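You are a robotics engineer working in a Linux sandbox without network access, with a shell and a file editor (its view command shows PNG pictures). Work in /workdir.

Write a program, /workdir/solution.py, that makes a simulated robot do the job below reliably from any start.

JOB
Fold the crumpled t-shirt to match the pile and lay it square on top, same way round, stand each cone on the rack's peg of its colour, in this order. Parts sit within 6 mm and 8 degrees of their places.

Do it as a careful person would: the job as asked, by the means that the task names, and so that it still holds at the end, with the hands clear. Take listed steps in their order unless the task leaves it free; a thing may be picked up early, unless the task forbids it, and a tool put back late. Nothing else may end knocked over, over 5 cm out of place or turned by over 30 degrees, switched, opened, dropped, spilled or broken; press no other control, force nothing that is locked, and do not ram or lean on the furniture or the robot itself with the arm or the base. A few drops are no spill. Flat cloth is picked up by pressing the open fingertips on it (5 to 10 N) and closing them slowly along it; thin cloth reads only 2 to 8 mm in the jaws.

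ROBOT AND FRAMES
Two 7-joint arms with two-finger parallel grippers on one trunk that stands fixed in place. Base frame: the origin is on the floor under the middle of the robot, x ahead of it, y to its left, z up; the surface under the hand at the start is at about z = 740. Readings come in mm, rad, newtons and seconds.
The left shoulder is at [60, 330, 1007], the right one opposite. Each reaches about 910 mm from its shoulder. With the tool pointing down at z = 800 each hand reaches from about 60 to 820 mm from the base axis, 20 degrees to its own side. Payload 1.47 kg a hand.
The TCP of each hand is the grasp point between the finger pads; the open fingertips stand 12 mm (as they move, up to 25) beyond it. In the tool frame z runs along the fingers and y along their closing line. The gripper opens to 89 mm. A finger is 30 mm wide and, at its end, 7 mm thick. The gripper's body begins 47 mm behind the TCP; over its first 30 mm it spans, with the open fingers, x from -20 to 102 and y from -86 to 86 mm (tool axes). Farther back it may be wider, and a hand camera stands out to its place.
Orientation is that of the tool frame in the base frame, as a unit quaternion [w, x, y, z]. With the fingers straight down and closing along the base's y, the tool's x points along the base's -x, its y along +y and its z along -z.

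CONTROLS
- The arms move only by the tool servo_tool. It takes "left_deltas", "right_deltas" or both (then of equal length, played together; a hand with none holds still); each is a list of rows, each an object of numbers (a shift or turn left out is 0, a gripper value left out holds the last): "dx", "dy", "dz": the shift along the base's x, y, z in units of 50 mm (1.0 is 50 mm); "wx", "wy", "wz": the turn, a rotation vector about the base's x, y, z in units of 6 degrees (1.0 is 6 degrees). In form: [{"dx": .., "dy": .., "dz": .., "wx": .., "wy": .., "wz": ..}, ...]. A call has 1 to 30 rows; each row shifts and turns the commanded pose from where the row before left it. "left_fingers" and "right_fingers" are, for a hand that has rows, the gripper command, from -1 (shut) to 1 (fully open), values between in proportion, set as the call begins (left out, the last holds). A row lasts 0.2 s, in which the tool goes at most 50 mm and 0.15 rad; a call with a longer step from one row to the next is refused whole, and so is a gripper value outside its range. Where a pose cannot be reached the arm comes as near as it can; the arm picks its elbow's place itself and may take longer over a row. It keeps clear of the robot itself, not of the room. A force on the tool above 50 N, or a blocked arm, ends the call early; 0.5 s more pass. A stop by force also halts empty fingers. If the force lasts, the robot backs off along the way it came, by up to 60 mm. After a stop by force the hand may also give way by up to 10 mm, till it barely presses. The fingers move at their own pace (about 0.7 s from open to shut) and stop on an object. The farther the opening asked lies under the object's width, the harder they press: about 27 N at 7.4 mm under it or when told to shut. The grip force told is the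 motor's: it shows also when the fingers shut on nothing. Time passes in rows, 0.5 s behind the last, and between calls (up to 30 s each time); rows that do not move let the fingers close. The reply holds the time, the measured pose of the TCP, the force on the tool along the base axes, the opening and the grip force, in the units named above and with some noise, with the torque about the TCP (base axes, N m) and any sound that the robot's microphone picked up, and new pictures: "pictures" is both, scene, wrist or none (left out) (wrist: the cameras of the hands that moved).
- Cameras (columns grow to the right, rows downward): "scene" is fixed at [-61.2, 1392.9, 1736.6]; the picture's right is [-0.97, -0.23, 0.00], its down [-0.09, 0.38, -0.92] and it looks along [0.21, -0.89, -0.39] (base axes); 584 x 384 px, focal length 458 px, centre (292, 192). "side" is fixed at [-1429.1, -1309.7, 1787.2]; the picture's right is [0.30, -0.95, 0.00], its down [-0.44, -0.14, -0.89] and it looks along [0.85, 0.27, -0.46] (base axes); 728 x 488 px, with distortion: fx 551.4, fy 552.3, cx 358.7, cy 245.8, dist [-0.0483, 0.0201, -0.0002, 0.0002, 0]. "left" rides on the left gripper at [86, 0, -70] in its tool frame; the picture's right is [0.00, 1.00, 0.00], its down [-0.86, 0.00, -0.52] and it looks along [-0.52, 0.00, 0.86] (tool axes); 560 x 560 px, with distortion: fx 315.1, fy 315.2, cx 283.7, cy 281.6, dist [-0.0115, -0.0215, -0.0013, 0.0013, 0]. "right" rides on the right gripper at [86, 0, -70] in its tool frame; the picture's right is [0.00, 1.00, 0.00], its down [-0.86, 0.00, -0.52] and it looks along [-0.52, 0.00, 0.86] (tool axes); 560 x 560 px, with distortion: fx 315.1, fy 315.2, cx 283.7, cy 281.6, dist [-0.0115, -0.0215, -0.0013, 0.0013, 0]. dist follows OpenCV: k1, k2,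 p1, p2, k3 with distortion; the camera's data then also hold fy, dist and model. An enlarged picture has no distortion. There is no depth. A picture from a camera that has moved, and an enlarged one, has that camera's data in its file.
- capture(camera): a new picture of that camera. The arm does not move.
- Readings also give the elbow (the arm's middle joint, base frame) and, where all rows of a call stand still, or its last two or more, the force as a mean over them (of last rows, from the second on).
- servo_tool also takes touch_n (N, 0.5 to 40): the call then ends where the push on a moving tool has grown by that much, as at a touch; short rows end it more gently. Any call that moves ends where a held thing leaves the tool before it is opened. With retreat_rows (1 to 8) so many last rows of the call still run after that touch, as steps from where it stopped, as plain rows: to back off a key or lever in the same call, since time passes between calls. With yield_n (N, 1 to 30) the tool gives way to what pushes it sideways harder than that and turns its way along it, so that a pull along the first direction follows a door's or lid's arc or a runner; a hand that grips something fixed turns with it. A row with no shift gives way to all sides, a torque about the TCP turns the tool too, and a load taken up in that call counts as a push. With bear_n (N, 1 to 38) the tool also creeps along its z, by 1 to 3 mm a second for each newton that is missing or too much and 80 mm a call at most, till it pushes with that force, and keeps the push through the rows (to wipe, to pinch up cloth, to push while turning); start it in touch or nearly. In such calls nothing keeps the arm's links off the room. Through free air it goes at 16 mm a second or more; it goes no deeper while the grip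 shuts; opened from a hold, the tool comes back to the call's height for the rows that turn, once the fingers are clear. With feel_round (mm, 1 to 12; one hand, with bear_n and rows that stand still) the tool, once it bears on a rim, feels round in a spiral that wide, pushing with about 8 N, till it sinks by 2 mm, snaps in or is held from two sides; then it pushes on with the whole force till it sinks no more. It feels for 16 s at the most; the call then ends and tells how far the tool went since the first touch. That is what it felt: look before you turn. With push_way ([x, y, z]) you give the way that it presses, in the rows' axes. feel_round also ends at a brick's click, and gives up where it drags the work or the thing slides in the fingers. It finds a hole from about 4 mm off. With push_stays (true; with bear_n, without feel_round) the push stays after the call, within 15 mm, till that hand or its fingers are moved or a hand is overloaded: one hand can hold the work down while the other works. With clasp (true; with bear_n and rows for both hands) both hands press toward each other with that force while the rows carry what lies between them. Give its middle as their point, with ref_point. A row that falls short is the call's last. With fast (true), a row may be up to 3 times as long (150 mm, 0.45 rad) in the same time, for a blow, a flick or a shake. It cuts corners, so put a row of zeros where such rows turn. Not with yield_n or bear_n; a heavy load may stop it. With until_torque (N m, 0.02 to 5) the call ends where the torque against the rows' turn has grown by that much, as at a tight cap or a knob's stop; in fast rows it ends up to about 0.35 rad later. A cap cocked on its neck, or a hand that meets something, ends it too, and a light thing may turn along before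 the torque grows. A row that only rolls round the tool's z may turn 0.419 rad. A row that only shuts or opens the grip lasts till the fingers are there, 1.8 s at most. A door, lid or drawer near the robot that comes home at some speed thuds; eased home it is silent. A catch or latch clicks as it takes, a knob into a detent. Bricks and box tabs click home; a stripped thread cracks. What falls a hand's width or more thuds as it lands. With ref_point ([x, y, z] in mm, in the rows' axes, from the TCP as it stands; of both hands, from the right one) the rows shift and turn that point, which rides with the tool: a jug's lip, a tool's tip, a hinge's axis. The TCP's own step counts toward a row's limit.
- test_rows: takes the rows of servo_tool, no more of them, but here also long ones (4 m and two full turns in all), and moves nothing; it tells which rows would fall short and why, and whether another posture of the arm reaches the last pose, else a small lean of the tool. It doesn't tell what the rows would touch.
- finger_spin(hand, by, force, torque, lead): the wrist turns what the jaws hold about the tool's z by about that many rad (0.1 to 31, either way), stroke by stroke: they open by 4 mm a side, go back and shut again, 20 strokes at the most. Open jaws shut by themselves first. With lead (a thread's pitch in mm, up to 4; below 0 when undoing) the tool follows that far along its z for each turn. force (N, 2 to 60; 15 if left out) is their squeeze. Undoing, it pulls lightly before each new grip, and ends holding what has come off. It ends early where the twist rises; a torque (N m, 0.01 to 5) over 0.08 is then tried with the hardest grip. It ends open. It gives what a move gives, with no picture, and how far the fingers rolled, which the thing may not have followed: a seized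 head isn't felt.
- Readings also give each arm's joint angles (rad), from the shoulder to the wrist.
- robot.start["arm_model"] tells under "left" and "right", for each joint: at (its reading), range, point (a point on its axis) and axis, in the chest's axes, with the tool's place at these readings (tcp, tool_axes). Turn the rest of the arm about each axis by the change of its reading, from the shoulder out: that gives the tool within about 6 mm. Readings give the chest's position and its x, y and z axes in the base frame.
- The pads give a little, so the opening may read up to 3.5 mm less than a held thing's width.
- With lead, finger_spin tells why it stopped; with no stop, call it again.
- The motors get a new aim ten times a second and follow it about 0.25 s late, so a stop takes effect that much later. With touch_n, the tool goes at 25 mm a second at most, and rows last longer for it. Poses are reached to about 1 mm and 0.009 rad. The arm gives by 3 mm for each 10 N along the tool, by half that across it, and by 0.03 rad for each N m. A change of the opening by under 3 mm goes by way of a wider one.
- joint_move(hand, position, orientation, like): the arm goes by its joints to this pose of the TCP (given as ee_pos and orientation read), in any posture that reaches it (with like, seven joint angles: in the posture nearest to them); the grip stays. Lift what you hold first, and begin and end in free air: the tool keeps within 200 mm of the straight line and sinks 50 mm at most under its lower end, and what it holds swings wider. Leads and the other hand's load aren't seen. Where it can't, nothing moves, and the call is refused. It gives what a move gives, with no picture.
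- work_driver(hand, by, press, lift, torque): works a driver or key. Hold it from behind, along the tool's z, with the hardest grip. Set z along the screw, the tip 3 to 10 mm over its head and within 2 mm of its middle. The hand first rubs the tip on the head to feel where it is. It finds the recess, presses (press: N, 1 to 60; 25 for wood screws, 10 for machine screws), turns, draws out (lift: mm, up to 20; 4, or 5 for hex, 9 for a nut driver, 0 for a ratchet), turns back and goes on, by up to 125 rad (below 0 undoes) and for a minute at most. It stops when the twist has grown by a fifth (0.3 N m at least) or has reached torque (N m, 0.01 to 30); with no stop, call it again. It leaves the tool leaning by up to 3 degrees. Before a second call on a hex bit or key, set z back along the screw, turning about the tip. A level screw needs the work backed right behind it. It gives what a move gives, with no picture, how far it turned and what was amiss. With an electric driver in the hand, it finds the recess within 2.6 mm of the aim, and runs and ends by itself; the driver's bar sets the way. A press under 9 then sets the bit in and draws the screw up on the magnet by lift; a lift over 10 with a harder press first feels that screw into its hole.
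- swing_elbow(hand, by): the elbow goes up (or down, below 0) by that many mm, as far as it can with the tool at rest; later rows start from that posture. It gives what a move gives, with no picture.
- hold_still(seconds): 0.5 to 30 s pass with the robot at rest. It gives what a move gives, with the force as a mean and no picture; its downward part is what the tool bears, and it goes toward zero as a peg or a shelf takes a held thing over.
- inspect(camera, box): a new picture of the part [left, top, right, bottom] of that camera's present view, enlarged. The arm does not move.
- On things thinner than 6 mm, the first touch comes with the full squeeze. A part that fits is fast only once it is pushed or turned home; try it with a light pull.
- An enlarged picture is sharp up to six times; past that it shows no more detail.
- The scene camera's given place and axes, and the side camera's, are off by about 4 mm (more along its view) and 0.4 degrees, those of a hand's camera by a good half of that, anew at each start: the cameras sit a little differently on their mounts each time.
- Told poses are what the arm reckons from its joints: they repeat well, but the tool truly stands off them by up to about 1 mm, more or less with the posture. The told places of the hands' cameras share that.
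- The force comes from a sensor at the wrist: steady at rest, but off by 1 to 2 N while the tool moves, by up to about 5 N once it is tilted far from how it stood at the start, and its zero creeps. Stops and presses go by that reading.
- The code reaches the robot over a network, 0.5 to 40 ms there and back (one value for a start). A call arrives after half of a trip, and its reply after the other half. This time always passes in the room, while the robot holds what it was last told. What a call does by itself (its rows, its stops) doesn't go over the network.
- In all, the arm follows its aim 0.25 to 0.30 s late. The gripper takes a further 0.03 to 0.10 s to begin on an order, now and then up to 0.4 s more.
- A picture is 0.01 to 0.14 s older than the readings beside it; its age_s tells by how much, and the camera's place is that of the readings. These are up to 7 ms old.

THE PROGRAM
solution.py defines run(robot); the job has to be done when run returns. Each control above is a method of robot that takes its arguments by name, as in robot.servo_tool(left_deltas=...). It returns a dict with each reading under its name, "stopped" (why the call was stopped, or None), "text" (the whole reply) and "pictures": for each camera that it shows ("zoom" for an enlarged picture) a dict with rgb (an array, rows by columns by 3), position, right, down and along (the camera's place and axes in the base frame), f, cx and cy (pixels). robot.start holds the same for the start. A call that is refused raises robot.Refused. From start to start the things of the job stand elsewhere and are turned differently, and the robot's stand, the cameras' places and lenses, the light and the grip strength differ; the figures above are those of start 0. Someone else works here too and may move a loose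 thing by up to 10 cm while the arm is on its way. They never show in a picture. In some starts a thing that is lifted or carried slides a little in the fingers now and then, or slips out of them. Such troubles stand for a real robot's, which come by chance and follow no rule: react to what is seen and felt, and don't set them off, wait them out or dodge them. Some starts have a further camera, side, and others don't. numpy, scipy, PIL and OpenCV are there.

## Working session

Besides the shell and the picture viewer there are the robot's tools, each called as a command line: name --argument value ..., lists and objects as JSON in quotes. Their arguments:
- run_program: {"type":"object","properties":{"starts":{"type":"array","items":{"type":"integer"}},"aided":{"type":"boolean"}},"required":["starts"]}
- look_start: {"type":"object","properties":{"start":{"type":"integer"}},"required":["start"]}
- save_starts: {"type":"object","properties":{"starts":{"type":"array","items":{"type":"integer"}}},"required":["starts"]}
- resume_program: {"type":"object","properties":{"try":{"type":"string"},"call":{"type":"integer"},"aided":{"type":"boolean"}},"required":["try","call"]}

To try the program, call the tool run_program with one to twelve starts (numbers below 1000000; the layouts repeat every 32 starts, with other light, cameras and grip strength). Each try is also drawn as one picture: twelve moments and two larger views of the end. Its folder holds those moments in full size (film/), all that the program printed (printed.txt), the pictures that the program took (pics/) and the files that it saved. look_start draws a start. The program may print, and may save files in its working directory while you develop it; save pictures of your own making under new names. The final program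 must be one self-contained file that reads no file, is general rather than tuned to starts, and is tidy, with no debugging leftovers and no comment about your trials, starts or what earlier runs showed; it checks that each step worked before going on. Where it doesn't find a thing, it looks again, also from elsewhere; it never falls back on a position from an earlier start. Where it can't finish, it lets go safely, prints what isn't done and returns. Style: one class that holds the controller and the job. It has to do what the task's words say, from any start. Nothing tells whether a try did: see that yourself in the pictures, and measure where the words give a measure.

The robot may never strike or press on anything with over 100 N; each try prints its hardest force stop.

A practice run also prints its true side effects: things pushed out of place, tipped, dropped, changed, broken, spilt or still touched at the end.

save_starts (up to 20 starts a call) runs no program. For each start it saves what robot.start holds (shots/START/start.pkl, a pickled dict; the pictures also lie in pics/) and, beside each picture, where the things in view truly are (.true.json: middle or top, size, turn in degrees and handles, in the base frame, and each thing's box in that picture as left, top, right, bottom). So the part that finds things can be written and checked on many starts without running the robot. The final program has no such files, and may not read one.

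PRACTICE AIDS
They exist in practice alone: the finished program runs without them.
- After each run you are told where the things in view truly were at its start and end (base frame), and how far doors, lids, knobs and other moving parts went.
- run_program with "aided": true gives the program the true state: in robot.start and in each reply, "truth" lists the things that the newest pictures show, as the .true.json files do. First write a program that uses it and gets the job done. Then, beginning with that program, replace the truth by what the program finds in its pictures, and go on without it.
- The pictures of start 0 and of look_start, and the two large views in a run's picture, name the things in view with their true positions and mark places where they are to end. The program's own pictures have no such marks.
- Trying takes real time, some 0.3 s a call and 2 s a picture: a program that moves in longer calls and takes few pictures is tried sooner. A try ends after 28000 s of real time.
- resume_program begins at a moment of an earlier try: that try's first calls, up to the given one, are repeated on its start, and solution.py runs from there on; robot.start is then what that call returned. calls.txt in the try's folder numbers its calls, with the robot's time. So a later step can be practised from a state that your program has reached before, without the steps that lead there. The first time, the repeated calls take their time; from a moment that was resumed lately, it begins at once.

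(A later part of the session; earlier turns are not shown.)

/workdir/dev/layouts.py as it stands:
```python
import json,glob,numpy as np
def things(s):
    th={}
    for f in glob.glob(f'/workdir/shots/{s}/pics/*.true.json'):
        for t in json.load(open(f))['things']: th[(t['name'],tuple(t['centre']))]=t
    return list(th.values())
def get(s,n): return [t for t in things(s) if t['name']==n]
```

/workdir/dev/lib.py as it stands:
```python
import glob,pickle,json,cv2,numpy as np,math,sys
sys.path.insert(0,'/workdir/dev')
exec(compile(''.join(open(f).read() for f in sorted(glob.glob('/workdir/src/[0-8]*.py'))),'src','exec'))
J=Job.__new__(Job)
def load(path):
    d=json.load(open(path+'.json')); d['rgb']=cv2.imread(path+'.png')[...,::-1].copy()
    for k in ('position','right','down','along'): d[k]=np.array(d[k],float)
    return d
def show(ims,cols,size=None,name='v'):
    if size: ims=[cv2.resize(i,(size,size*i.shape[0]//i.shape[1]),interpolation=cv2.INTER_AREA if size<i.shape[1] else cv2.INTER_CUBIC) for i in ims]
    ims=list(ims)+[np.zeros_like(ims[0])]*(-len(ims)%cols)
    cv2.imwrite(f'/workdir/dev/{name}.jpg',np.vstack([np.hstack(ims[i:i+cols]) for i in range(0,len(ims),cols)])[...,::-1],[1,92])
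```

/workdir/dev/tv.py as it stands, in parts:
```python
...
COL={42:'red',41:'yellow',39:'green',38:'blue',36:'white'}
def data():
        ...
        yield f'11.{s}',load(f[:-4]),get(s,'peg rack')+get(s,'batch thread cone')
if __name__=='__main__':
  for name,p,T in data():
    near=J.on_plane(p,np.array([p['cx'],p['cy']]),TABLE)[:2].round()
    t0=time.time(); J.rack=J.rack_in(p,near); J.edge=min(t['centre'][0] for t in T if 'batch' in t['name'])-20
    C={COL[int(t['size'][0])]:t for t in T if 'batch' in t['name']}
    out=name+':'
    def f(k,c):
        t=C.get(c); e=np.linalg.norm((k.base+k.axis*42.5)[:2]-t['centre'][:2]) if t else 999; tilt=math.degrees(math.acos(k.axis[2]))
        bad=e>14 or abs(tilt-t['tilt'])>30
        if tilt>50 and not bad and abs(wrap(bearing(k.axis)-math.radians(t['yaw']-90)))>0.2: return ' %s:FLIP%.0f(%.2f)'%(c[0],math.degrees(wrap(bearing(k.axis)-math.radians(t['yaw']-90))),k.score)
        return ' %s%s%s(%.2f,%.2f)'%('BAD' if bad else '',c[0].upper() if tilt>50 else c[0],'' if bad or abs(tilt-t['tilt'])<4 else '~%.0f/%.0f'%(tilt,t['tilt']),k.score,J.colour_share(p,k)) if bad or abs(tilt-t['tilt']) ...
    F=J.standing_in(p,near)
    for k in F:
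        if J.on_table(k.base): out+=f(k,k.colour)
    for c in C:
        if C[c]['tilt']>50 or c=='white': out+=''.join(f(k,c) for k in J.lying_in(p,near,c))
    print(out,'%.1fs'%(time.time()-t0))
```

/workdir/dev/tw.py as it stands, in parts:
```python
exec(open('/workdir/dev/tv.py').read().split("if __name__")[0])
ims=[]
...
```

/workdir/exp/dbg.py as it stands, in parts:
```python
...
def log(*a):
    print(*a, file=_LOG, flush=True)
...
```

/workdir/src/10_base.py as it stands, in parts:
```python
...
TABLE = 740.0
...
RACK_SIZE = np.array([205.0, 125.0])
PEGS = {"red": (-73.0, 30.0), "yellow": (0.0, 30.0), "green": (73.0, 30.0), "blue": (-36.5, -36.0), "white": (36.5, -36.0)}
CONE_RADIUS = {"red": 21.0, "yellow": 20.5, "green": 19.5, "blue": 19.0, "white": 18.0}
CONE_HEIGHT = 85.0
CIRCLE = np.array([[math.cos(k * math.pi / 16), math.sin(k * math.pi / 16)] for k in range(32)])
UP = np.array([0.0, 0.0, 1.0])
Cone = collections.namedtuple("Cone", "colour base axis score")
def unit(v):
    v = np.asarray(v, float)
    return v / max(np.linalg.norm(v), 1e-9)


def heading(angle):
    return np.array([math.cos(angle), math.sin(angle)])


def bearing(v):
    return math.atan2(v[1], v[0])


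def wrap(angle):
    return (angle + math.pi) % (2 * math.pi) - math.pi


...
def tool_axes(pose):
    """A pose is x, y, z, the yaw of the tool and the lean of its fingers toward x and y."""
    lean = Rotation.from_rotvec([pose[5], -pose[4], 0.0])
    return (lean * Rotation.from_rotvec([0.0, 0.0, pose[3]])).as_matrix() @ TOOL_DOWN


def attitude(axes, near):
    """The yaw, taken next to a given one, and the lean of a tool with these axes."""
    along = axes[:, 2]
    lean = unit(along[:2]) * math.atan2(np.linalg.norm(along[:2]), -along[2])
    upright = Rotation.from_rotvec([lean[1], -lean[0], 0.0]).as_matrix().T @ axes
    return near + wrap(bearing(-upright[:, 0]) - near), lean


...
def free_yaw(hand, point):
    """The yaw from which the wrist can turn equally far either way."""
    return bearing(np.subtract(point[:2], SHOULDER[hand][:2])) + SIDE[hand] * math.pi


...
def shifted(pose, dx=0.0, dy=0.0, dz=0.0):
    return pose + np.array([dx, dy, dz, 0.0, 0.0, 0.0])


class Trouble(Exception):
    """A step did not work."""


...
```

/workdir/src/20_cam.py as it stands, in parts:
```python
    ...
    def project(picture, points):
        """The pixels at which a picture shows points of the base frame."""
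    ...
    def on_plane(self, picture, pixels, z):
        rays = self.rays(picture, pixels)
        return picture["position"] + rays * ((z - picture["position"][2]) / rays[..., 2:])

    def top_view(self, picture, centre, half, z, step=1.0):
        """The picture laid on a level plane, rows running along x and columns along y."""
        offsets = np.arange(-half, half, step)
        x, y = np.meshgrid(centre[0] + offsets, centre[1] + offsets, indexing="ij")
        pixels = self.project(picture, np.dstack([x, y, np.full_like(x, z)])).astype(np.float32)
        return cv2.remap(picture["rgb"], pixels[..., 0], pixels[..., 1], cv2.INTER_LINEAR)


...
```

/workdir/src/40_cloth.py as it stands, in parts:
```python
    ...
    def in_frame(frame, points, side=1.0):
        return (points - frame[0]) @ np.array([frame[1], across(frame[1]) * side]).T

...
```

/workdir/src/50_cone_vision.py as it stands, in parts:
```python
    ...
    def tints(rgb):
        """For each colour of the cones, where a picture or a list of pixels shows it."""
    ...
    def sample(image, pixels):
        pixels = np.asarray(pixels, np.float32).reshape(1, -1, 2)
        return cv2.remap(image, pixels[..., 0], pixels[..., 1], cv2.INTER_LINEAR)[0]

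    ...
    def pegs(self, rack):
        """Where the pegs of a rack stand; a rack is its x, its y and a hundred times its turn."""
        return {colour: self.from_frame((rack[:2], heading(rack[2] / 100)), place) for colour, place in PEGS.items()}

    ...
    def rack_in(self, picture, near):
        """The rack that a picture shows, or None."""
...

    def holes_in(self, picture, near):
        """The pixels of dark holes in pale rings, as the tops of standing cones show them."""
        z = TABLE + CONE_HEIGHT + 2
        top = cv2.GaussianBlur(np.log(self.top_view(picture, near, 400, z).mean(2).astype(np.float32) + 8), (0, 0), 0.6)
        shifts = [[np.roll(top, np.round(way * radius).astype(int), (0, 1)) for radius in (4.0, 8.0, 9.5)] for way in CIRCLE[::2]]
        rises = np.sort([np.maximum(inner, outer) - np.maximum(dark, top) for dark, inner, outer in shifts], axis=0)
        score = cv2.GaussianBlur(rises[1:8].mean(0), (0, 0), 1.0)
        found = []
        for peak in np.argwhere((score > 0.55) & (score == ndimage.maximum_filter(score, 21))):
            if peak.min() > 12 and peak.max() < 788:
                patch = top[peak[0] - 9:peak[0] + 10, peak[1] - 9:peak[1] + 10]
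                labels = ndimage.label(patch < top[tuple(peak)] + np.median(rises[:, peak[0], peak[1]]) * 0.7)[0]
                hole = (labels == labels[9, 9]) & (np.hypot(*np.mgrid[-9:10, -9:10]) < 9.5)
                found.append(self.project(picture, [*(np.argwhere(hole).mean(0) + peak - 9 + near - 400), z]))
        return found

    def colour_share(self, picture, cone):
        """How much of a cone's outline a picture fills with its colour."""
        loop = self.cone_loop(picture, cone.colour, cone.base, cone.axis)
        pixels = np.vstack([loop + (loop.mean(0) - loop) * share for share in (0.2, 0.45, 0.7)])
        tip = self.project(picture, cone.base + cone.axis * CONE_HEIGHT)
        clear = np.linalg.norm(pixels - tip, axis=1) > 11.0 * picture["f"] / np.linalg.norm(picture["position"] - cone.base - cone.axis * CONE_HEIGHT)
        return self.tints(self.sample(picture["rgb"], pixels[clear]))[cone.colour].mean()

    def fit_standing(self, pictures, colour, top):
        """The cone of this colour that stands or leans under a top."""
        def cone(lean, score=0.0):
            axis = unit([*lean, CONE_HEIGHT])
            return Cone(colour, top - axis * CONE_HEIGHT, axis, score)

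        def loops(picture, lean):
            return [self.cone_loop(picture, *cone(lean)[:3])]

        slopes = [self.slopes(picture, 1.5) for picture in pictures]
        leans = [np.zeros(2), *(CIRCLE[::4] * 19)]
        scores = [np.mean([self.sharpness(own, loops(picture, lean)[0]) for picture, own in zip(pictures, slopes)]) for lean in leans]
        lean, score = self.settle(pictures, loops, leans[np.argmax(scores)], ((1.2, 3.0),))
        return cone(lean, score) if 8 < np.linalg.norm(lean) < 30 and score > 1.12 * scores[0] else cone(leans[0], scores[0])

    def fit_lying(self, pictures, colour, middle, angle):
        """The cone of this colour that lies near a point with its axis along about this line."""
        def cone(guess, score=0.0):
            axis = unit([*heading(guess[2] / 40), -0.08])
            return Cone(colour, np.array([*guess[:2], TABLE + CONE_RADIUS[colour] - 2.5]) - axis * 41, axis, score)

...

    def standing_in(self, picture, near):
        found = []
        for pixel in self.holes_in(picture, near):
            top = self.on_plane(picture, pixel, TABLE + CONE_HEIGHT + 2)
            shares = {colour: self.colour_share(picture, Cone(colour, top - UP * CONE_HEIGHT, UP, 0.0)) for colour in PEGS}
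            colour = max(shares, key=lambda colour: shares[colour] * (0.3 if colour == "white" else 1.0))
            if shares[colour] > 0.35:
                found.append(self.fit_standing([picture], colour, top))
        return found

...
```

```bash
cd /workdir && python3 - <<'E'
import re
s=open('src/50_cone_vision.py').read()
a=s.index("    def standing_in(")
s=s[:a]+'''    def standing_in(self, picture, near, floor=TABLE + 2):
        found = []
        for pixel in self.holes_in(picture, near):
            top = self.on_plane(picture, pixel, floor + CONE_HEIGHT)
            shares = {colour: self.colour_share(picture, Cone(colour, top - UP * CONE_HEIGHT, UP, 0.0)) for colour in PEGS}
            colour = max(shares, key=lambda colour: shares[colour] * (0.3 if colour == "white" else 1.0))
            if shares[colour] > 0.35 and top[0] > self.edge - 15:
                found.append(self.fit_standing([picture], colour, top))
        return [cone for cone in found if cone.score > (0.4 if cone.colour == "white" else 0.5)]

    @staticmethod
    def shades(top):
        """How much pinker, warmer and brighter than the table a top view is."""
        red, green, blue = cv2.split(np.log(cv2.GaussianBlur(top.astype(np.float32), (0, 0), 0.7) + 8))
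        shades = np.array([red + blue - 2 * green, red - blue, green])
        table = (green > np.percentile(green, 80) - 0.4) & (abs(red - blue) < 0.45)
        return shades - np.median(shades[:, table], axis=1)[:, None, None]

    def lying_in(self, picture, near, colour):
        top = self.top_view(picture, near, 400, TABLE + 17, 2.5)
        pink, warm, bright = self.shades(top)
        mask = (pink > 0.03) & (abs(warm) < 0.15) & (bright > -0.25) if colour == "white" else self.tints(top)[colour]
        x, y = np.mgrid[-18:19, -18:19] * 2.5
        angles, bars = np.arange(0.0, math.pi, 0.175), []
        for angle in angles:
            along, aside = x * math.cos(angle) + y * math.sin(angle), y * math.cos(angle) - x * math.sin(angle)
            strips = [(abs(along) < 32) & (abs(aside - at) < half) for at, half in ((0, 9), (25, 4), (-25, 4))]
            inside, *flanks = [cv2.filter2D(mask.astype(np.float32), -1, strip / strip.sum()) for strip in strips]
            bars.append(inside - np.maximum(*flanks))
        best = cv2.GaussianBlur(np.max(bars, axis=0), (0, 0), 1.5)
        peaks = np.argwhere((best > 0.55) & (best == ndimage.maximum_filter(best, 15)))
        spots = [(peak * 2.5 + near - 400, angles[np.argmax(bars, axis=0)[tuple(peak)]]) for peak in peaks]
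        fits = [self.fit_lying([picture], colour, *spot) for spot in spots if spot[0][0] > self.edge - 15]
        return [cone for cone in fits if cone.score > 0.35 and np.linalg.norm(middle_of(cone)[:2] - self.pegs(self.rack)[colour]) > 25]

    def on_rack(self, point, margin=0.0):
        return (abs(self.in_frame((self.rack[:2], heading(self.rack[2] / 100)), point[:2])) < RACK_SIZE / 2 + margin).all()

    def aim_of(self, picture):
        return self.on_plane(picture, np.array([picture["cx"], picture["cy"]]), TABLE)[:2].round()

    def cones_in(self, picture, colours):
        """The cones of these colours that a picture shows."""
        near = self.aim_of(picture)
        standing, found = self.standing_in(picture, near), {}
        for colour in colours:
            choices = [cone for cone in standing if cone.colour == colour] or self.lying_in(picture, near, colour)
            if choices:
                found[colour] = max(choices, key=lambda cone: cone.score)
        return found
'''
open('src/50_cone_vision.py','w').write(s)
b=open('src/10_base.py').read()
b=b.replace('''class Trouble(''','''def middle_of(cone):
    return cone.base + cone.axis * CONE_HEIGHT / 2


def holding(base, axis, side, tilt):
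    """The right hand's pose on a cone: tilted about its closing line toward a side, on which its camera is."""
    side = unit(side - axis * (side @ axis))
    x, z = axis * math.sin(tilt) + side * math.cos(tilt), side * math.sin(tilt) - axis * math.cos(tilt)
    point = base + axis * CONE_HOLD - z * 16.0
    free = free_yaw("right", point)
    yaw, lean = attitude(np.array([x, np.cross(z, x), z]).T, free)
    return np.array([*point, np.clip(yaw, free - 2.95, free + 2.95), *lean])


def backed(pose, distance):
    """The pose drawn back along the fingers."""
    return shifted(pose, *(-distance * tool_axes(pose)[:, 2]))


class Trouble(''')
b=b.replace("CONE_HEIGHT = 85.0\n","CONE_HEIGHT, CONE_HOLD, PEG_HEIGHT = 85.0, 44.0, 44.0\nCAMERA_MOUNT = np.array([86.0, 0.0, -70.0])\n")
open('src/10_base.py','w').write(b)
t=open('dev/tv.py').read()
t=t[:t.index("if __name__")]+'''if __name__=='__main__':
  TIP={(1,'green'):90,(1,'white'):-90,(13,'green'):97,(17,'blue'):88,(18,'green'):100,(20,'green'):80,(20,'white'):135,(26,'green'):0,(26,'blue'):-80,(31,'yellow'):-110}
  for name,p,T in data():
    near=J.aim_of(p); s=int(name.split('.')[1].rstrip('rc'))
    t0=time.time(); J.rack=J.rack_in(p,near); J.edge=min(t['centre'][0] for t in T if 'batch' in t['name'])-20
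    C={COL[int(t['size'][0])]:t for t in T if 'batch' in t['name']}
    out=name+':'
    F=J.cones_in(p,list(PEGS))
    for c in PEGS:
        t=C.get(c); k=F.get(c)
        if not k: out+=' miss-'+c+('L' if t and t['tilt']>50 else ''); continue
        e=np.linalg.norm(middle_of(k)[:2]-t['centre'][:2]) if t else 999; tilt=math.degrees(math.acos(k.axis[2]))
        if e>14 or abs(tilt-t['tilt'])>30: out+=' BAD%s(%.2f,e%.0f,t%.0f)'%(c,k.score,e,tilt)
        elif tilt>50: out+=' L%s(%.2f,d%.0f)'%(c,k.score,math.degrees(wrap(bearing(k.axis)-math.radians(TIP[s,c]))))
    print(out,'%.1fs'%(time.time()-t0))
'''
open('dev/tv.py','w').write(t)
E
python3 dev/tv.py
```

```text
9.1r: BADred(0.60,e462,t0) miss-yellow miss-greenL Lwhite(0.39,d-4) 1.6s
9.1c: Lgreen(0.71,d2) Lwhite(0.42,d-2) 1.2s
9.13r: Lgreen(0.72,d-0) miss-white 1.2s
9.13c: Lgreen(0.70,d-0) miss-white 1.2s
9.17r: Lblue(0.73,d4) 0.9s
9.17c: Lblue(0.74,d3) BADwhite(0.45,e270,t13) 0.7s
9.18r: BADred(0.53,e278,t95) Lgreen(0.72,d-2) BADwhite(0.60,e266,t0) 1.3s
9.18c: Lgreen(0.73,d-2) miss-white 1.2s
9.20r: Lgreen(0.72,d3) Lwhite(0.61,d-6) 1.2s
9.20c: Lgreen(0.74,d3) BADwhite(0.50,e14,t95) 1.3s
9.21r: BADblue(0.60,e25,t95) miss-white 1.1s
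9.21c: 0.4s
9.24r: 0.4s
9.24c: 0.4s
9.26r: Lgreen(0.76,d-5) Lblue(0.70,d-4) 1.2s
9.26c: Lgreen(0.71,d-4) Lblue(0.71,d-5) 1.2s
9.27r: 0.4s
9.27c: 0.4s
9.29r: miss-white 0.8s
9.29c: miss-white 0.8s
9.31r: Lyellow(0.74,d6) 0.8s
9.31c: Lyellow(0.72,d6) 0.8s
11.1: BADred(0.77,e20,t95) miss-yellow BADgreen(0.48,e46,t95) Lwhite(0.40,d-3) 2.0s
11.11: miss-green 0.8s
11.12: 0.4s
11.13: BADred(0.46,e259,t95) Lgreen(0.73,d-1) miss-white 1.4s
11.14: 0.5s
11.17: Lblue(0.69,d3) 0.8s
11.2: miss-blue 0.7s
11.22: miss-white 0.7s
11.24: 0.4s
11.5: 0.4s
11.8: 0.4s
11.9: BADblue(0.72,e26,t95) 0.9s
11.1: BADred(0.77,e20,t95) miss-yellow BADgreen(0.48,e46,t95) Lwhite(0.40,d-3) 2.0s
```

```bash
cd /workdir && cat > dev/tl.py <<'E'
exec(open('/workdir/dev/tv.py').read().split("if __name__")[0])
ims=[]
for name,p,T in data():
    C={COL[int(t['size'][0])]:t for t in T if 'batch' in t['name']}
    near=J.aim_of(p); J.rack=J.rack_in(p,near); J.edge=min(t['centre'][0] for t in T if 'batch' in t['name'])-20
    F=J.cones_in(p,list(PEGS))
    for c,t in C.items():
        k=F.get(c)
        if k is None or np.linalg.norm(middle_of(k)[:2]-t['centre'][:2])>14:
          for q in [t['centre']]+([middle_of(k)] if k is not None and np.linalg.norm(middle_of(k)[:2]-t['centre'][:2])>60 else []):
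            px=J.project(p,q).astype(int)
            if px.min()<0 or px.max()>559: continue
            im=cv2.resize(np.pad(p['rgb'],((50,50),(50,50),(0,0)))[px[1]:px[1]+100,px[0]:px[0]+100],(200,200),interpolation=cv2.INTER_CUBIC)
            for h in J.holes_in(p,near): cv2.circle(im,tuple(((h-px+50)*2).astype(int).tolist()),2,(255,0,255),-1)
            cv2.putText(im,f"{name} {c} {t['tilt']:.0f}",(3,14),0,0.5,(255,255,0),1)
            ims.append(im)
show(ims,7)
E
python3 dev/tl.py
```

```text
(no output)
```

View /workdir/dev/v.jpg

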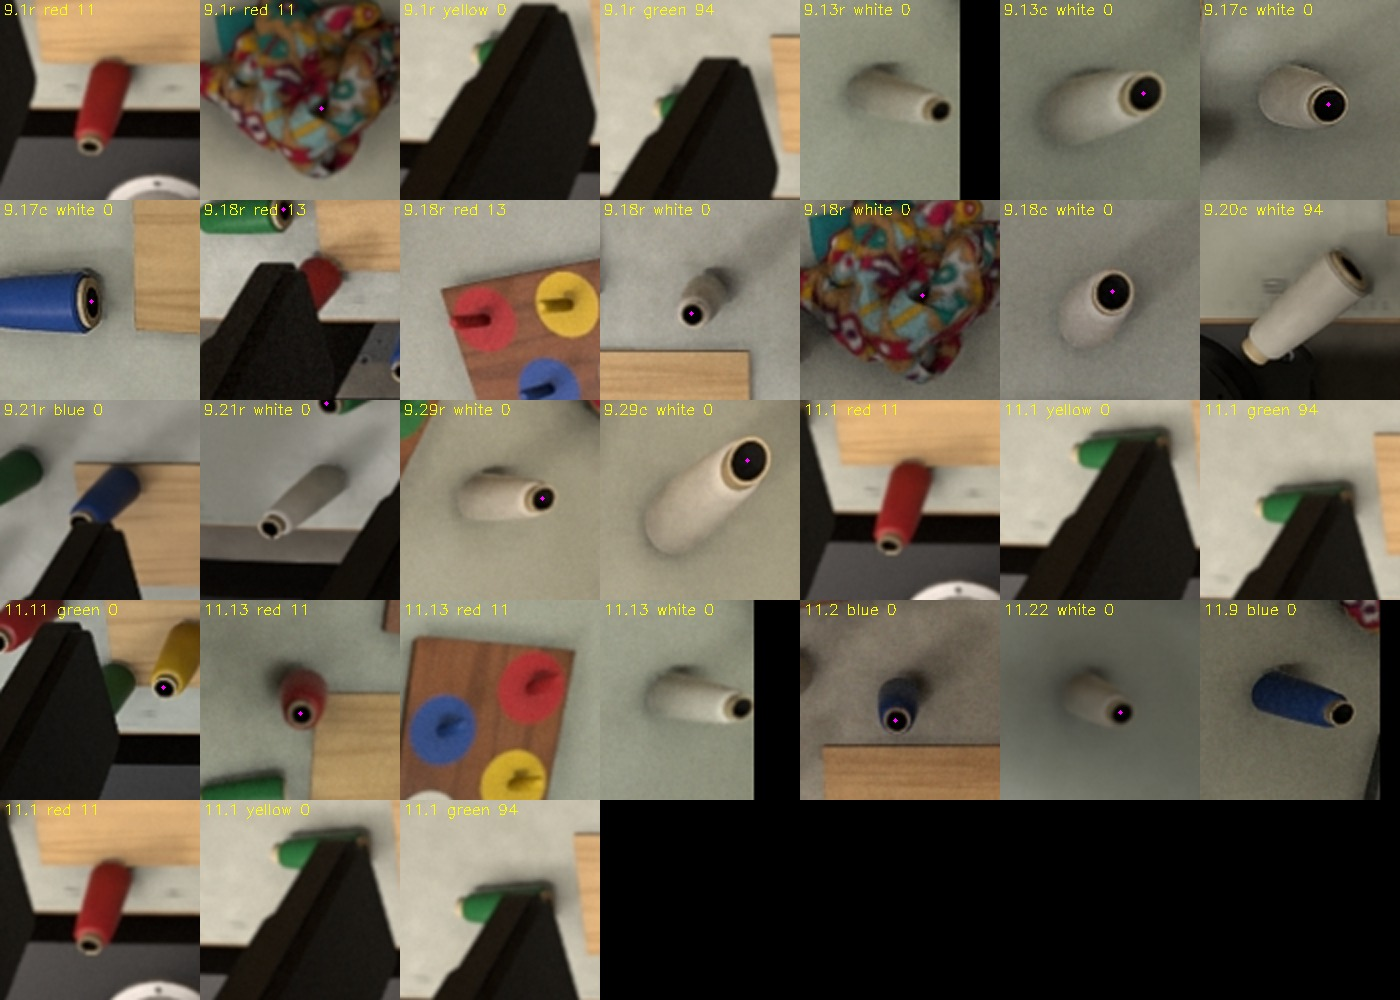

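```bash
cd /workdir && python3 - <<'E'
s=open('src/50_cone_vision.py').read()
a=s.index("    def holes_in("); b=s.index("    def fit_standing(")
s=s[:a]+'''    def holes_in(self, picture, near):
        """The pixels of round dark holes in pale rings, as the tops of standing cones show them."""
        z = TABLE + CONE_HEIGHT + 2
        top = cv2.GaussianBlur(np.log(self.top_view(picture, near, 400, z).mean(2).astype(np.float32) + 8), (0, 0), 0.6)
        shifts = [[np.roll(top, np.round(way * radius).astype(int), (0, 1)) for radius in (4.0, 8.0, 9.5)] for way in CIRCLE[::2]]
        rises = np.sort([np.maximum(inner, outer) - np.maximum(dark, top) for dark, inner, outer in shifts], axis=0)
        score = cv2.GaussianBlur(rises[1:8].mean(0), (0, 0), 1.0)
        found = []
        for peak in np.argwhere((score > 0.4) & (score == ndimage.maximum_filter(score, 21))):
            if peak.min() > 12 and peak.max() < 788:
                patch = top[peak[0] - 11:peak[0] + 12, peak[1] - 11:peak[1] + 12]
                labels = ndimage.label(patch < top[tuple(peak)] + np.median(rises[:, peak[0], peak[1]]) * 0.6)[0]
                hole = np.argwhere((labels == labels[11, 11]) & (np.hypot(*np.mgrid[-11:12, -11:12]) < 10.5))
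                self.dbg.append((score[tuple(peak)], *(4 * np.linalg.eigvalsh(np.cov(hole.T)) ** 0.5)))
                found.append(self.project(picture, [*(hole.mean(0) + peak - 11 + near - 400), z]))
        return found

    def thread_under(self, picture, top):
        """The colour of the thread under the top of a standing cone, or None where it isn't of one colour."""
        toward = bearing(picture["position"] - top)
        points = [top + [*heading(toward + turn) * radius, -depth] for depth, radius in ((14, 14.0), (24, 15.0), (34, 16.0))
                  for turn in np.arange(-0.9, 0.91, 0.15)]
        pixels = self.sample(picture["rgb"], self.project(picture, points))
        hues = np.diff(np.log(pixels + 8.0), axis=1)
        spread = np.percentile(np.linalg.norm(hues - np.median(hues, axis=0), axis=1), 75)
        self.dbg2 = (spread, np.median(hues, axis=0) * [-1, 1], np.median(pixels, axis=0))
        return next((colour for colour, shown in self.tints(np.median(pixels, axis=0)).items() if shown), None)

'''+s[b:]
open('src/50_cone_vision.py','w').write(s)
E
cat > dev/th.py <<'E'
exec(open('/workdir/dev/tv.py').read().split("if __name__")[0])
good=[]
for name,p,T in data():
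    C={COL[int(t['size'][0])]:t for t in T if 'batch' in t['name']}
    near=J.aim_of(p); J.dbg=[]
    for h,d in zip(J.holes_in(p,near),J.dbg):
        top=J.on_plane(p,h,827); c=J.thread_under(p,top)
        tr=[k for k,t in C.items() if t['tilt']<50 and np.linalg.norm(top[:2]-t['centre'][:2])<22]
        if tr: good.append((*d,J.dbg2[0]))
        if not tr or tr[0]!=c or J.dbg2[0]>0.15 or d[0]<0.6: print(name,tr,c,np.round(d,2),round(J.dbg2[0],2),np.round(J.dbg2[1],2),J.dbg2[2])
print(len(good),np.percentile(good,[0,3,50,97,100],axis=0).round(2))
E
python3 dev/th.py
```

```text
9.1r ['red'] red [0.45 4.16 6.9 ] 0.08 [ 1.29 -0.05] [122.  28.  25.]
9.1r [] white [ 0.63 14.67 18.07] 0.01 [ 0.03 -0.11] [122. 117. 105.]
9.1r [] white [ 0.5   9.43 16.43] 0.73 [-0.02 -0.03] [104.  90.  90.]
9.1r [] None [ 0.41  6.56 10.25] 0.19 [-0.3  -0.34] [ 92. 126.  88.]
9.1r [] red [ 0.7   9.21 14.28] 0.66 [0.8  0.05] [65. 19. 22.]
9.1r [] None [ 0.43  6.03 14.55] 0.46 [0.03 0.29] [101.  98. 131.]
9.1r [] white [ 0.42 14.23 18.5 ] 0.39 [ 0.11 -0.14] [98. 82. 67.]
9.1c ['yellow'] yellow [ 2.36 13.23 13.69] 0.2 [ 0.28 -1.33] [137. 102.  19.]
9.1c [] white [ 0.43  3.4  12.62] 0.01 [ 0.03 -0.1 ] [179. 172. 153.]
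9.13r ['yellow'] yellow [ 1.26  9.87 10.54] 0.17 [ 0.24 -1.5 ] [146. 113.  18.]
9.13r ['red'] red [ 1.51 10.48 11.48] 0.47 [ 0.75 -0.14] [79. 30. 25.]
9.13r ['blue'] None [ 1.53 11.18 11.71] 0.13 [-0.17  0.22] [33. 42. 54.]
9.13c [] white [ 0.48 13.68 19.29] 0.02 [-0.01 -0.12] [130. 132. 117.]
9.13c ['yellow'] yellow [ 1.82 13.6  13.76] 0.23 [ 0.24 -1.5 ] [98. 75. 10.]
9.13c ['blue'] blue [ 1.84 13.74 14.44] 0.16 [-0.3   0.42] [26. 39. 65.]
9.17r ['yellow'] yellow [ 2.3  13.94 14.16] 0.21 [ 0.29 -1.51] [102.  72.  10.]
9.17r ['green'] green [ 2.13 13.47 13.98] 0.2 [-0.37 -0.45] [36. 52. 32.]
9.17r [] None [ 0.57 14.23 15.24] 0.64 [ 0.32 -0.08] [102.  65.  48.]
9.17r [] None [0.65 8.86 9.34] 0.64 [ 0.21 -0.14] [85. 72. 44.]
9.17c [] white [ 0.45 10.07 19.86] 0.14 [ 0.01 -0.13] [116. 115. 101.]
9.17c ['red'] red [ 2.24 14.5  14.83] 0.17 [ 0.99 -0.2 ] [85. 26. 17.]
9.17c [] white [ 0.65  5.58 15.55] 0.09 [ 0.01 -0.11] [137. 133. 116.]
9.17c ['yellow'] yellow [ 1.54 14.74 15.58] 0.17 [ 0.26 -1.31] [153. 118.  26.]
9.17c ['green'] green [ 1.57 15.31 15.39] 0.18 [-0.54 -0.53] [42. 82. 44.]
9.18r [] white [ 0.43 15.47 17.84] 0.01 [ 0.02 -0.07] [171. 168. 156.]
9.18r [] white [ 0.56 15.87 18.51] 0.02 [ 0.02 -0.09] [126. 124. 113.]
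9.18r [] white [ 1.09  6.62 13.49] 0.19 [ 0.04 -0.09] [139. 134. 116.]
9.18r [] None [ 0.43  7.82 19.57] 0.48 [0.11 0.23] [102.  90. 112.]
9.18r ['yellow'] yellow [ 1.91 13.84 14.64] 0.16 [ 0.24 -1.05] [144. 111.  35.]
9.18r [] green [ 0.44  8.04 15.57] 0.44 [-0.36 -0.36] [ 79. 112.  75.]
9.18r [] None [ 0.53 12.53 15.81] 0.42 [ 0.31 -0.04] [85. 60. 46.]
9.18r [] None [0.61 4.37 7.29] 0.72 [ 0.2  -0.14] [80. 71. 41.]
9.18c [] white [ 0.43  4.37 13.39] 0.06 [ 0.04 -0.09] [104. 101.  89.]
9.20r ['yellow'] yellow [ 1.81 12.99 14.04] 0.21 [ 0.31 -1.67] [101.  72.   7.]
9.20r [] white [ 0.78  4.46 13.17] 0.01 [ 0.02 -0.13] [130. 126. 110.]
9.20r ['blue'] blue [ 1.98 13.37 13.9 ] 0.16 [-0.19  0.4 ] [23. 30. 49.]
9.20r [] None [ 0.54 12.07 14.29] 0.4 [ 0.34 -0.11] [93. 61. 40.]
9.20r [] None [ 0.46  7.37 10.43] 0.81 [ 0.22 -0.12] [82. 72. 41.]
9.20c ['yellow'] yellow [ 1.98 14.55 15.21] 0.27 [ 0.31 -1.44] [89. 64.  8.]
9.20c ['blue'] blue [ 1.84 15.23 15.48] 0.21 [-0.09  0.38] [36. 41. 64.]
9.21r ['yellow'] yellow [ 1.94 12.37 12.58] 0.21 [ 0.27 -1.11] [87. 63. 17.]
9.21r ['red'] red [ 1.88 12.52 13.11] 0.19 [ 0.77 -0.09] [65. 26. 23.]
9.21r [] None [ 0.63  7.32 12.11] 0.68 [ 0.49 -0.03] [61. 34. 29.]
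9.21c [] white [ 0.44  4.54 13.27] 0.01 [ 0.01 -0.06] [148. 147. 138.]
9.21c ['blue'] None [ 2.27 14.43 14.64] 0.12 [-0.06  0.18] [38. 40. 51.]
9.21c ['green'] green [ 2.47 13.69 14.14] 0.2 [-0.41 -0.44] [29. 49. 28.]
9.24r [] None [ 0.44  9.13 17.15] 0.08 [ 0.04 -0.09] [17. 15. 13.]
9.24r ['yellow'] yellow [ 1.81 12.18 12.77] 0.19 [ 0.26 -1.27] [104.  77.  16.]
9.24r ['green'] green [ 1.8  12.04 13.01] 0.19 [-0.38 -0.42] [31. 50. 30.]
9.24c ['red'] red [ 1.89 13.82 14.01] 0.18 [ 1.03 -0.14] [70. 20. 15.]
9.24c ['green'] None [ 2.32 14.19 14.25] 0.25 [-0.32 -0.53] [35. 49. 26.]
9.26r ['red'] red [ 1.96 12.05 12.49] 0.17 [ 1.15 -0.25] [83. 20. 15.]
9.26r [] blue [ 0.43  7.96 12.78] 0.27 [-0.14  0.34] [ 67.  78. 110.]
9.26r [] None [ 0.51 13.44 14.71] 0.75 [ 0.32 -0.11] [92. 59. 39.]
9.26r ['yellow'] yellow [ 1.63 14.08 15.03] 0.19 [ 0.24 -1.15] [111.  85.  22.]
9.26r [] None [0.56 7.77 8.63] 0.67 [ 0.2  -0.15] [74. 60. 37.]
9.26c ['red'] red [ 2.52 14.02 14.54] 0.17 [ 1.03 -0.28] [92. 28. 19.]
9.26c ['yellow'] yellow [ 1.55 15.05 15.57] 0.2 [ 0.24 -1.45] [159. 124.  23.]
9.27r ['blue'] blue [ 1.4   9.89 11.35] 0.16 [-0.27  0.43] [21. 29. 50.]
9.27r ['yellow'] yellow [ 2.09 12.77 13.45] 0.24 [ 0.25 -1.15] [92. 69. 18.]
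9.27r ['red'] red [ 1.98 12.55 12.99] 0.16 [ 1.09 -0.09] [78. 21. 18.]
9.27r [] green [0.46 6.71 9.63] 0.13 [-0.36 -0.33] [ 71. 104.  73.]
9.27r [] white [ 0.44 10.17 17.56] 0.45 [ 0.07 -0.03] [90. 79. 70.]
9.27r [] white [ 0.45  7.93 13.49] 0.07 [ 0.05 -0.08] [180. 173. 159.]
9.27r [] None [ 0.63  7.19 12.77] 0.79 [ 0.47 -0.06] [62. 35. 27.]
9.27r [] blue [ 0.43  7.37 11.11] 0.22 [-0.18  0.41] [ 63.  78. 118.]
9.27c ['blue'] blue [ 2.12 14.07 14.39] 0.18 [-0.2   0.34] [25. 31. 46.]
9.27c ['green'] green [ 2.43 13.86 14.63] 0.22 [-0.38 -0.52] [29. 47. 25.]
9.27c ['red'] red [ 2.01 14.19 14.8 ] 0.19 [ 1.06 -0.06] [86. 25. 24.]
9.29r ['yellow'] yellow [ 1.52 13.07 13.33] 0.15 [ 0.29 -1.61] [153. 112.  15.]
9.29r ['green'] green [ 1.86 12.34 13.03] 0.41 [-0.31 -0.51] [42. 61. 33.]
9.29c [] white [ 0.44 13.72 19.35] 0.18 [ 0.06 -0.17] [135. 127. 108.]
9.29c ['yellow'] yellow [ 1.79 14.45 14.56] 0.24 [ 0.3  -1.54] [134.  96.  14.]
9.31r ['green'] green [ 1.32  9.43 10.02] 0.19 [-0.42 -0.65] [29. 49. 23.]
9.31r [] white [ 0.69 14.45 17.78] 0.02 [ 0.02 -0.12] [122. 120. 105.]
9.31r ['blue'] blue [ 1.4   9.95 10.1 ] 0.17 [-0.2   0.35] [28. 36. 52.]
9.31r [] None [ 0.45 11.68 16.42] 0.51 [ 0.28 -0.05] [96. 67. 47.]
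9.31r [] None [0.65 5.55 7.87] 0.71 [ 0.48 -0.07] [59. 33. 24.]
9.31r [] white [ 0.43 12.19 17.41] 0.24 [ 0.02 -0.11] [81. 78. 69.]
9.31c ['green'] None [ 1.91 13.27 14.01] 0.18 [-0.16 -0.55] [52. 64. 34.]
9.31c ['red'] red [ 2.   13.41 13.78] 0.16 [ 1.1  -0.06] [93. 28. 25.]
11.1 ['red'] red [0.53 4.08 7.6 ] 0.07 [ 1.31 -0.05] [122.  27.  24.]
11.1 ['red'] white [ 0.43 14.49 16.62] 0.81 [ 0.06 -0.1 ] [175. 163. 148.]
11.1 [] white [ 0.62 14.95 17.6 ] 0.01 [ 0.02 -0.11] [135. 131. 117.]
11.1 [] white [ 0.41  7.76 13.76] 0.09 [ 0.08 -0.09] [226. 211. 192.]
11.1 [] None [ 0.48 10.99 17.02] 0.48 [ 0.26 -0.03] [108.  76.  61.]
11.1 [] None [ 0.43  6.81 15.48] 0.46 [-0.04  0.34] [ 92.  97. 134.]
11.1 [] None [0.66 6.25 8.43] 0.69 [ 0.54 -0.06] [76. 40. 29.]
11.11 [] white [ 0.75 14.78 19.34] 0.01 [-0.02 -0.07] [117. 119. 110.]
11.11 [] blue [ 0.46  8.34 18.13] 0.46 [-0.12  0.39] [ 79.  92. 136.]
11.11 ['blue'] blue [ 2.18 13.16 13.53] 0.15 [-0.14  0.27] [37. 44. 59.]
11.11 [] white [ 0.42  8.54 13.08] 0.04 [ 0.03 -0.05] [202. 196. 186.]
11.11 [] None [ 0.47 13.2  19.18] 0.57 [0.24 0.01] [88. 67. 47.]
11.11 [] yellow [ 0.43  8.89 16.06] 0.24 [ 0.19 -0.78] [192. 158.  66.]
11.11 [] None [0.67 5.19 9.19] 0.8 [ 0.59 -0.01] [63. 31. 29.]
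11.12 [] white [ 0.44 14.57 17.87] 0.01 [-0.01 -0.12] [169. 171. 150.]
11.12 ['yellow'] yellow [ 2.03 13.55 14.41] 0.22 [ 0.25 -1.36] [113.  86.  15.]
11.12 ['blue'] blue [ 2.33 13.97 14.29] 0.15 [-0.23  0.36] [26. 36. 56.]
11.12 ['green'] green [ 2.09 14.25 14.49] 0.22 [-0.48 -0.52] [33. 55. 30.]
11.12 [] None [ 0.57  8.83 13.42] 0.12 [ 0.72 -0.06] [168.  80.  74.]
11.12 [] yellow [ 0.45  7.85 11.85] 0.21 [ 0.19 -0.88] [196. 161.  64.]
11.12 [] None [ 0.63 10.26 14.79] 0.83 [ 0.23 -0.15] [64. 65. 28.]
11.12 [] green [ 0.41  7.44 12.43] 0.38 [-0.46 -0.45] [ 68. 112.  68.]
11.13 [] white [ 0.53 14.48 17.69] 0.01 [-0.02 -0.1 ] [168. 172. 154.]
11.13 ['red'] None [ 1.49 11.11 11.78] 0.4 [ 0.61 -0.16] [72. 33. 26.]
11.13 ['blue'] blue [ 1.66 11.41 12.06] 0.18 [-0.16  0.24] [39. 46. 62.]
11.14 ['yellow'] yellow [ 2.06 13.53 14.11] 0.23 [ 0.27 -1.44] [90. 67. 10.]
11.14 [] white [ 0.47 14.57 17.9 ] 0.43 [ 0.02 -0.1 ] [134. 133. 118.]
11.14 ['red'] red [ 1.32 15.1  15.52] 0.19 [ 1.3  -0.08] [86. 18. 16.]
11.14 [] green [ 0.45  8.51 10.79] 0.13 [-0.39 -0.38] [59. 86. 57.]
11.14 [] None [ 0.52 14.43 17.73] 0.91 [ 0.38 -0.04] [75. 44. 31.]
11.14 [] None [ 0.63  6.91 11.57] 0.7 [ 0.2  -0.17] [60. 49. 30.]
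11.17 ['red'] red [ 2.09 12.93 13.77] 0.15 [ 1.16 -0.15] [90. 23. 17.]
11.17 ['yellow'] yellow [ 2.06 14.64 14.96] 0.18 [ 0.3  -1.43] [100.  72.  12.]
11.17 ['green'] green [ 2.04 14.02 14.55] 0.23 [-0.41 -0.48] [39. 62. 37.]
11.17 [] None [ 0.52 14.1  14.75] 0.48 [ 0.31 -0.09] [101.  66.  49.]
11.17 [] None [0.45 5.88 6.71] 0.52 [ 0.19 -0.21] [102.  92.  55.]
11.2 ['yellow'] yellow [ 1.46 11.69 14.68] 0.2 [ 0.35 -1.46] [105.  73.  10.]
11.2 [] white [ 0.44 14.49 18.48] 0.01 [ 0.08 -0.12] [157. 146. 128.]
11.2 ['red'] red [ 2.05 12.78 13.25] 0.19 [ 1.15 -0.15] [76. 19. 15.]
11.2 ['blue'] None [ 1.84 13.39 13.97] 0.14 [-0.06  0.18] [27. 30. 35.]
11.2 [] None [ 0.51 12.48 13.56] 0.56 [ 0.4  -0.17] [90. 50. 37.]
11.2 [] None [0.6  8.08 9.28] 0.83 [ 0.26 -0.11] [68. 50. 35.]
11.22 [] white [ 0.48 13.82 17.02] 0.01 [-0.01 -0.08] [168. 170. 157.]
11.22 ['green'] green [ 1.41 10.04 10.16] 0.21 [-0.52 -0.64] [26. 47. 21.]
11.22 [] None [ 0.5  11.68 12.12] 0.39 [ 0.3  -0.08] [90. 55. 42.]
11.22 [] white [0.46 6.3  7.26] 0.69 [ 0.14 -0.08] [70. 64. 46.]
11.24 ['yellow'] yellow [ 1.88 12.48 12.56] 0.21 [ 0.27 -1.26] [113.  83.  19.]
11.24 ['green'] green [ 1.78 12.13 12.35] 0.19 [-0.33 -0.4 ] [35. 51. 32.]
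11.5 ['yellow'] yellow [ 1.58 11.79 13.17] 0.7 [ 0.23 -1.25] [101.  81.  17.]
11.5 ['green'] green [ 1.92 13.07 13.42] 0.17 [-0.57 -0.45] [33. 63. 36.]
11.5 [] None [ 0.49 10.81 13.61] 0.37 [ 0.25 -0.06] [98. 75. 56.]
11.5 [] None [0.42 6.62 7.87] 0.51 [ 0.16 -0.16] [103. 100.  59.]
11.8 ['blue'] blue [ 1.41  9.83 10.35] 0.17 [-0.18  0.33] [30. 37. 53.]
11.8 [] None [ 0.43  8.84 10.31] 0.39 [ 0.19 -0.03] [83. 61. 52.]
11.9 ['red'] red [ 1.84 13.23 14.73] 0.3 [ 1.14 -0.2 ] [65. 15. 10.]
11.9 ['yellow'] yellow [ 2.06 14.53 15.17] 0.6 [ 0.28 -0.89] [77. 56. 17.]
11.1 ['red'] red [0.53 4.08 7.6 ] 0.07 [ 1.31 -0.05] [122.  27.  24.]
11.1 ['red'] white [ 0.43 14.49 16.62] 0.81 [ 0.06 -0.1 ] [175. 163. 148.]
11.1 [] white [ 0.62 14.95 17.6 ] 0.01 [ 0.02 -0.11] [135. 131. 117.]
11.1 [] white [ 0.41  7.76 13.76] 0.09 [ 0.08 -0.09] [226. 211. 192.]
11.1 [] None [ 0.48 10.99 17.02] 0.48 [ 0.26 -0.03] [108.  76.  61.]
11.1 [] None [ 0.43  6.81 15.48] 0.46 [-0.04  0.34] [ 92.  97. 134.]
11.1 [] None [0.66 6.25 8.43] 0.69 [ 0.54 -0.06] [76. 40. 29.]
141 [[ 0.43  4.08  6.9   0.02]
 [ 0.65  8.75  9.42  0.03]
 [ 1.84 13.18 13.78  0.14]
 [ 2.44 15.21 15.63  0.46]
 [ 2.62 15.32 16.62  0.81]]
```

```bash
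cd /workdir && python3 - <<'E'
s=open('src/50_cone_vision.py').read()
s=s.replace("(score > 0.4) & (score == ndimage.maximum_filter(score, 21))","(score > 0.9) & (score == ndimage.maximum_filter(score, 21))")
s=s.replace('''                self.dbg.append((score[tuple(peak)], *(4 * np.linalg.eigvalsh(np.cov(hole.T)) ** 0.5)))
                found.append(''','''                spreads = np.linalg.eigvalsh(np.cov(hole.T)) if len(hole) > 30 else (0.0, 1.0)
                if spreads[0] > 0.5 * spreads[1]:
                    found.append(''')
a=s.index('''        """The colour of the thread under'''); b=s.index("    def fit_standing(")
s=s[:a]+'''        """The colour of the thread under the top of a standing cone."""
        toward = bearing(picture["position"] - top)
        points = [top + [*heading(toward + turn) * radius, -depth] for depth, radius in ((14, 14.0), (24, 15.0), (34, 16.0))
                  for turn in np.arange(-0.9, 0.91, 0.15)]
        red, green, blue = np.log(self.sample(picture["rgb"], self.project(picture, points)) + 8.0).T
        hue = np.median([red - green, blue - green], axis=1)
        return min(THREAD_HUE, key=lambda colour: np.linalg.norm(hue - THREAD_HUE[colour]))

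'''+s[b:]
a=s.index("    def standing_in("); b=s.index("    @staticmethod\n    def shades")
s=s[:a]+'''    def tops_in(self, picture, near, floor=TABLE + 2):
        """The colour and the top of each cone that a picture shows standing on a floor of this height."""
        tops = [self.on_plane(picture, pixel, floor + CONE_HEIGHT) for pixel in self.holes_in(picture, near)]
        return [(self.thread_under(picture, top), top) for top in tops if top[0] > self.edge - 25]

'''+s[b:]
s=s.replace('''if cone.score > 0.35 and np.linalg.norm(middle_of(cone)[:2] - self.pegs(self.rack)[colour]) > 25]''','''if cone.score > (0.33 if colour == "white" else 0.58)]''')
s=s.replace('''        standing, found = self.standing_in(picture, near), {}
        for colour in colours:
            choices = [cone for cone in standing if cone.colour == colour] or self.lying_in(picture, near, colour)''','''        tops, found = self.tops_in(picture, near), {}
        for colour in colours:
            choices = [self.fit_standing([picture], colour, top) for seen, top in tops if seen == colour]
            choices = choices or self.lying_in(picture, near, colour)''')
open('src/50_cone_vision.py','w').write(s)
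b=open('src/10_base.py').read()
b=b.replace("CONE_HEIGHT, CONE_HOLD",'''THREAD_HUE = {"red": (0.8, -0.12), "yellow": (0.26, -1.1), "green": (-0.33, -0.48), "blue": (-0.16, 0.3), "white": (0.07, -0.14)}
CONE_HEIGHT, CONE_HOLD''',1)
open('src/10_base.py','w').write(b)
E
python3 dev/tv.py | grep -E "BAD|miss" | sed 's/ L[a-z]*([^)]*)//g'
```

```text
9.1r: BADred(0.76,e20,t95) miss-yellow miss-greenL 2.0s
9.13r: miss-white 1.1s
9.18r: miss-red 1.4s
9.20c: miss-red BADwhite(0.50,e14,t95) 1.6s
9.21r: BADblue(0.60,e25,t95) miss-white 1.2s
11.1: BADred(0.77,e20,t95) miss-yellow miss-greenL 1.9s
11.11: miss-green 0.7s
11.13: miss-white 1.0s
11.9: BADblue(0.72,e26,t95) 0.8s
11.1: BADred(0.77,e20,t95) miss-yellow miss-greenL 1.9s
```

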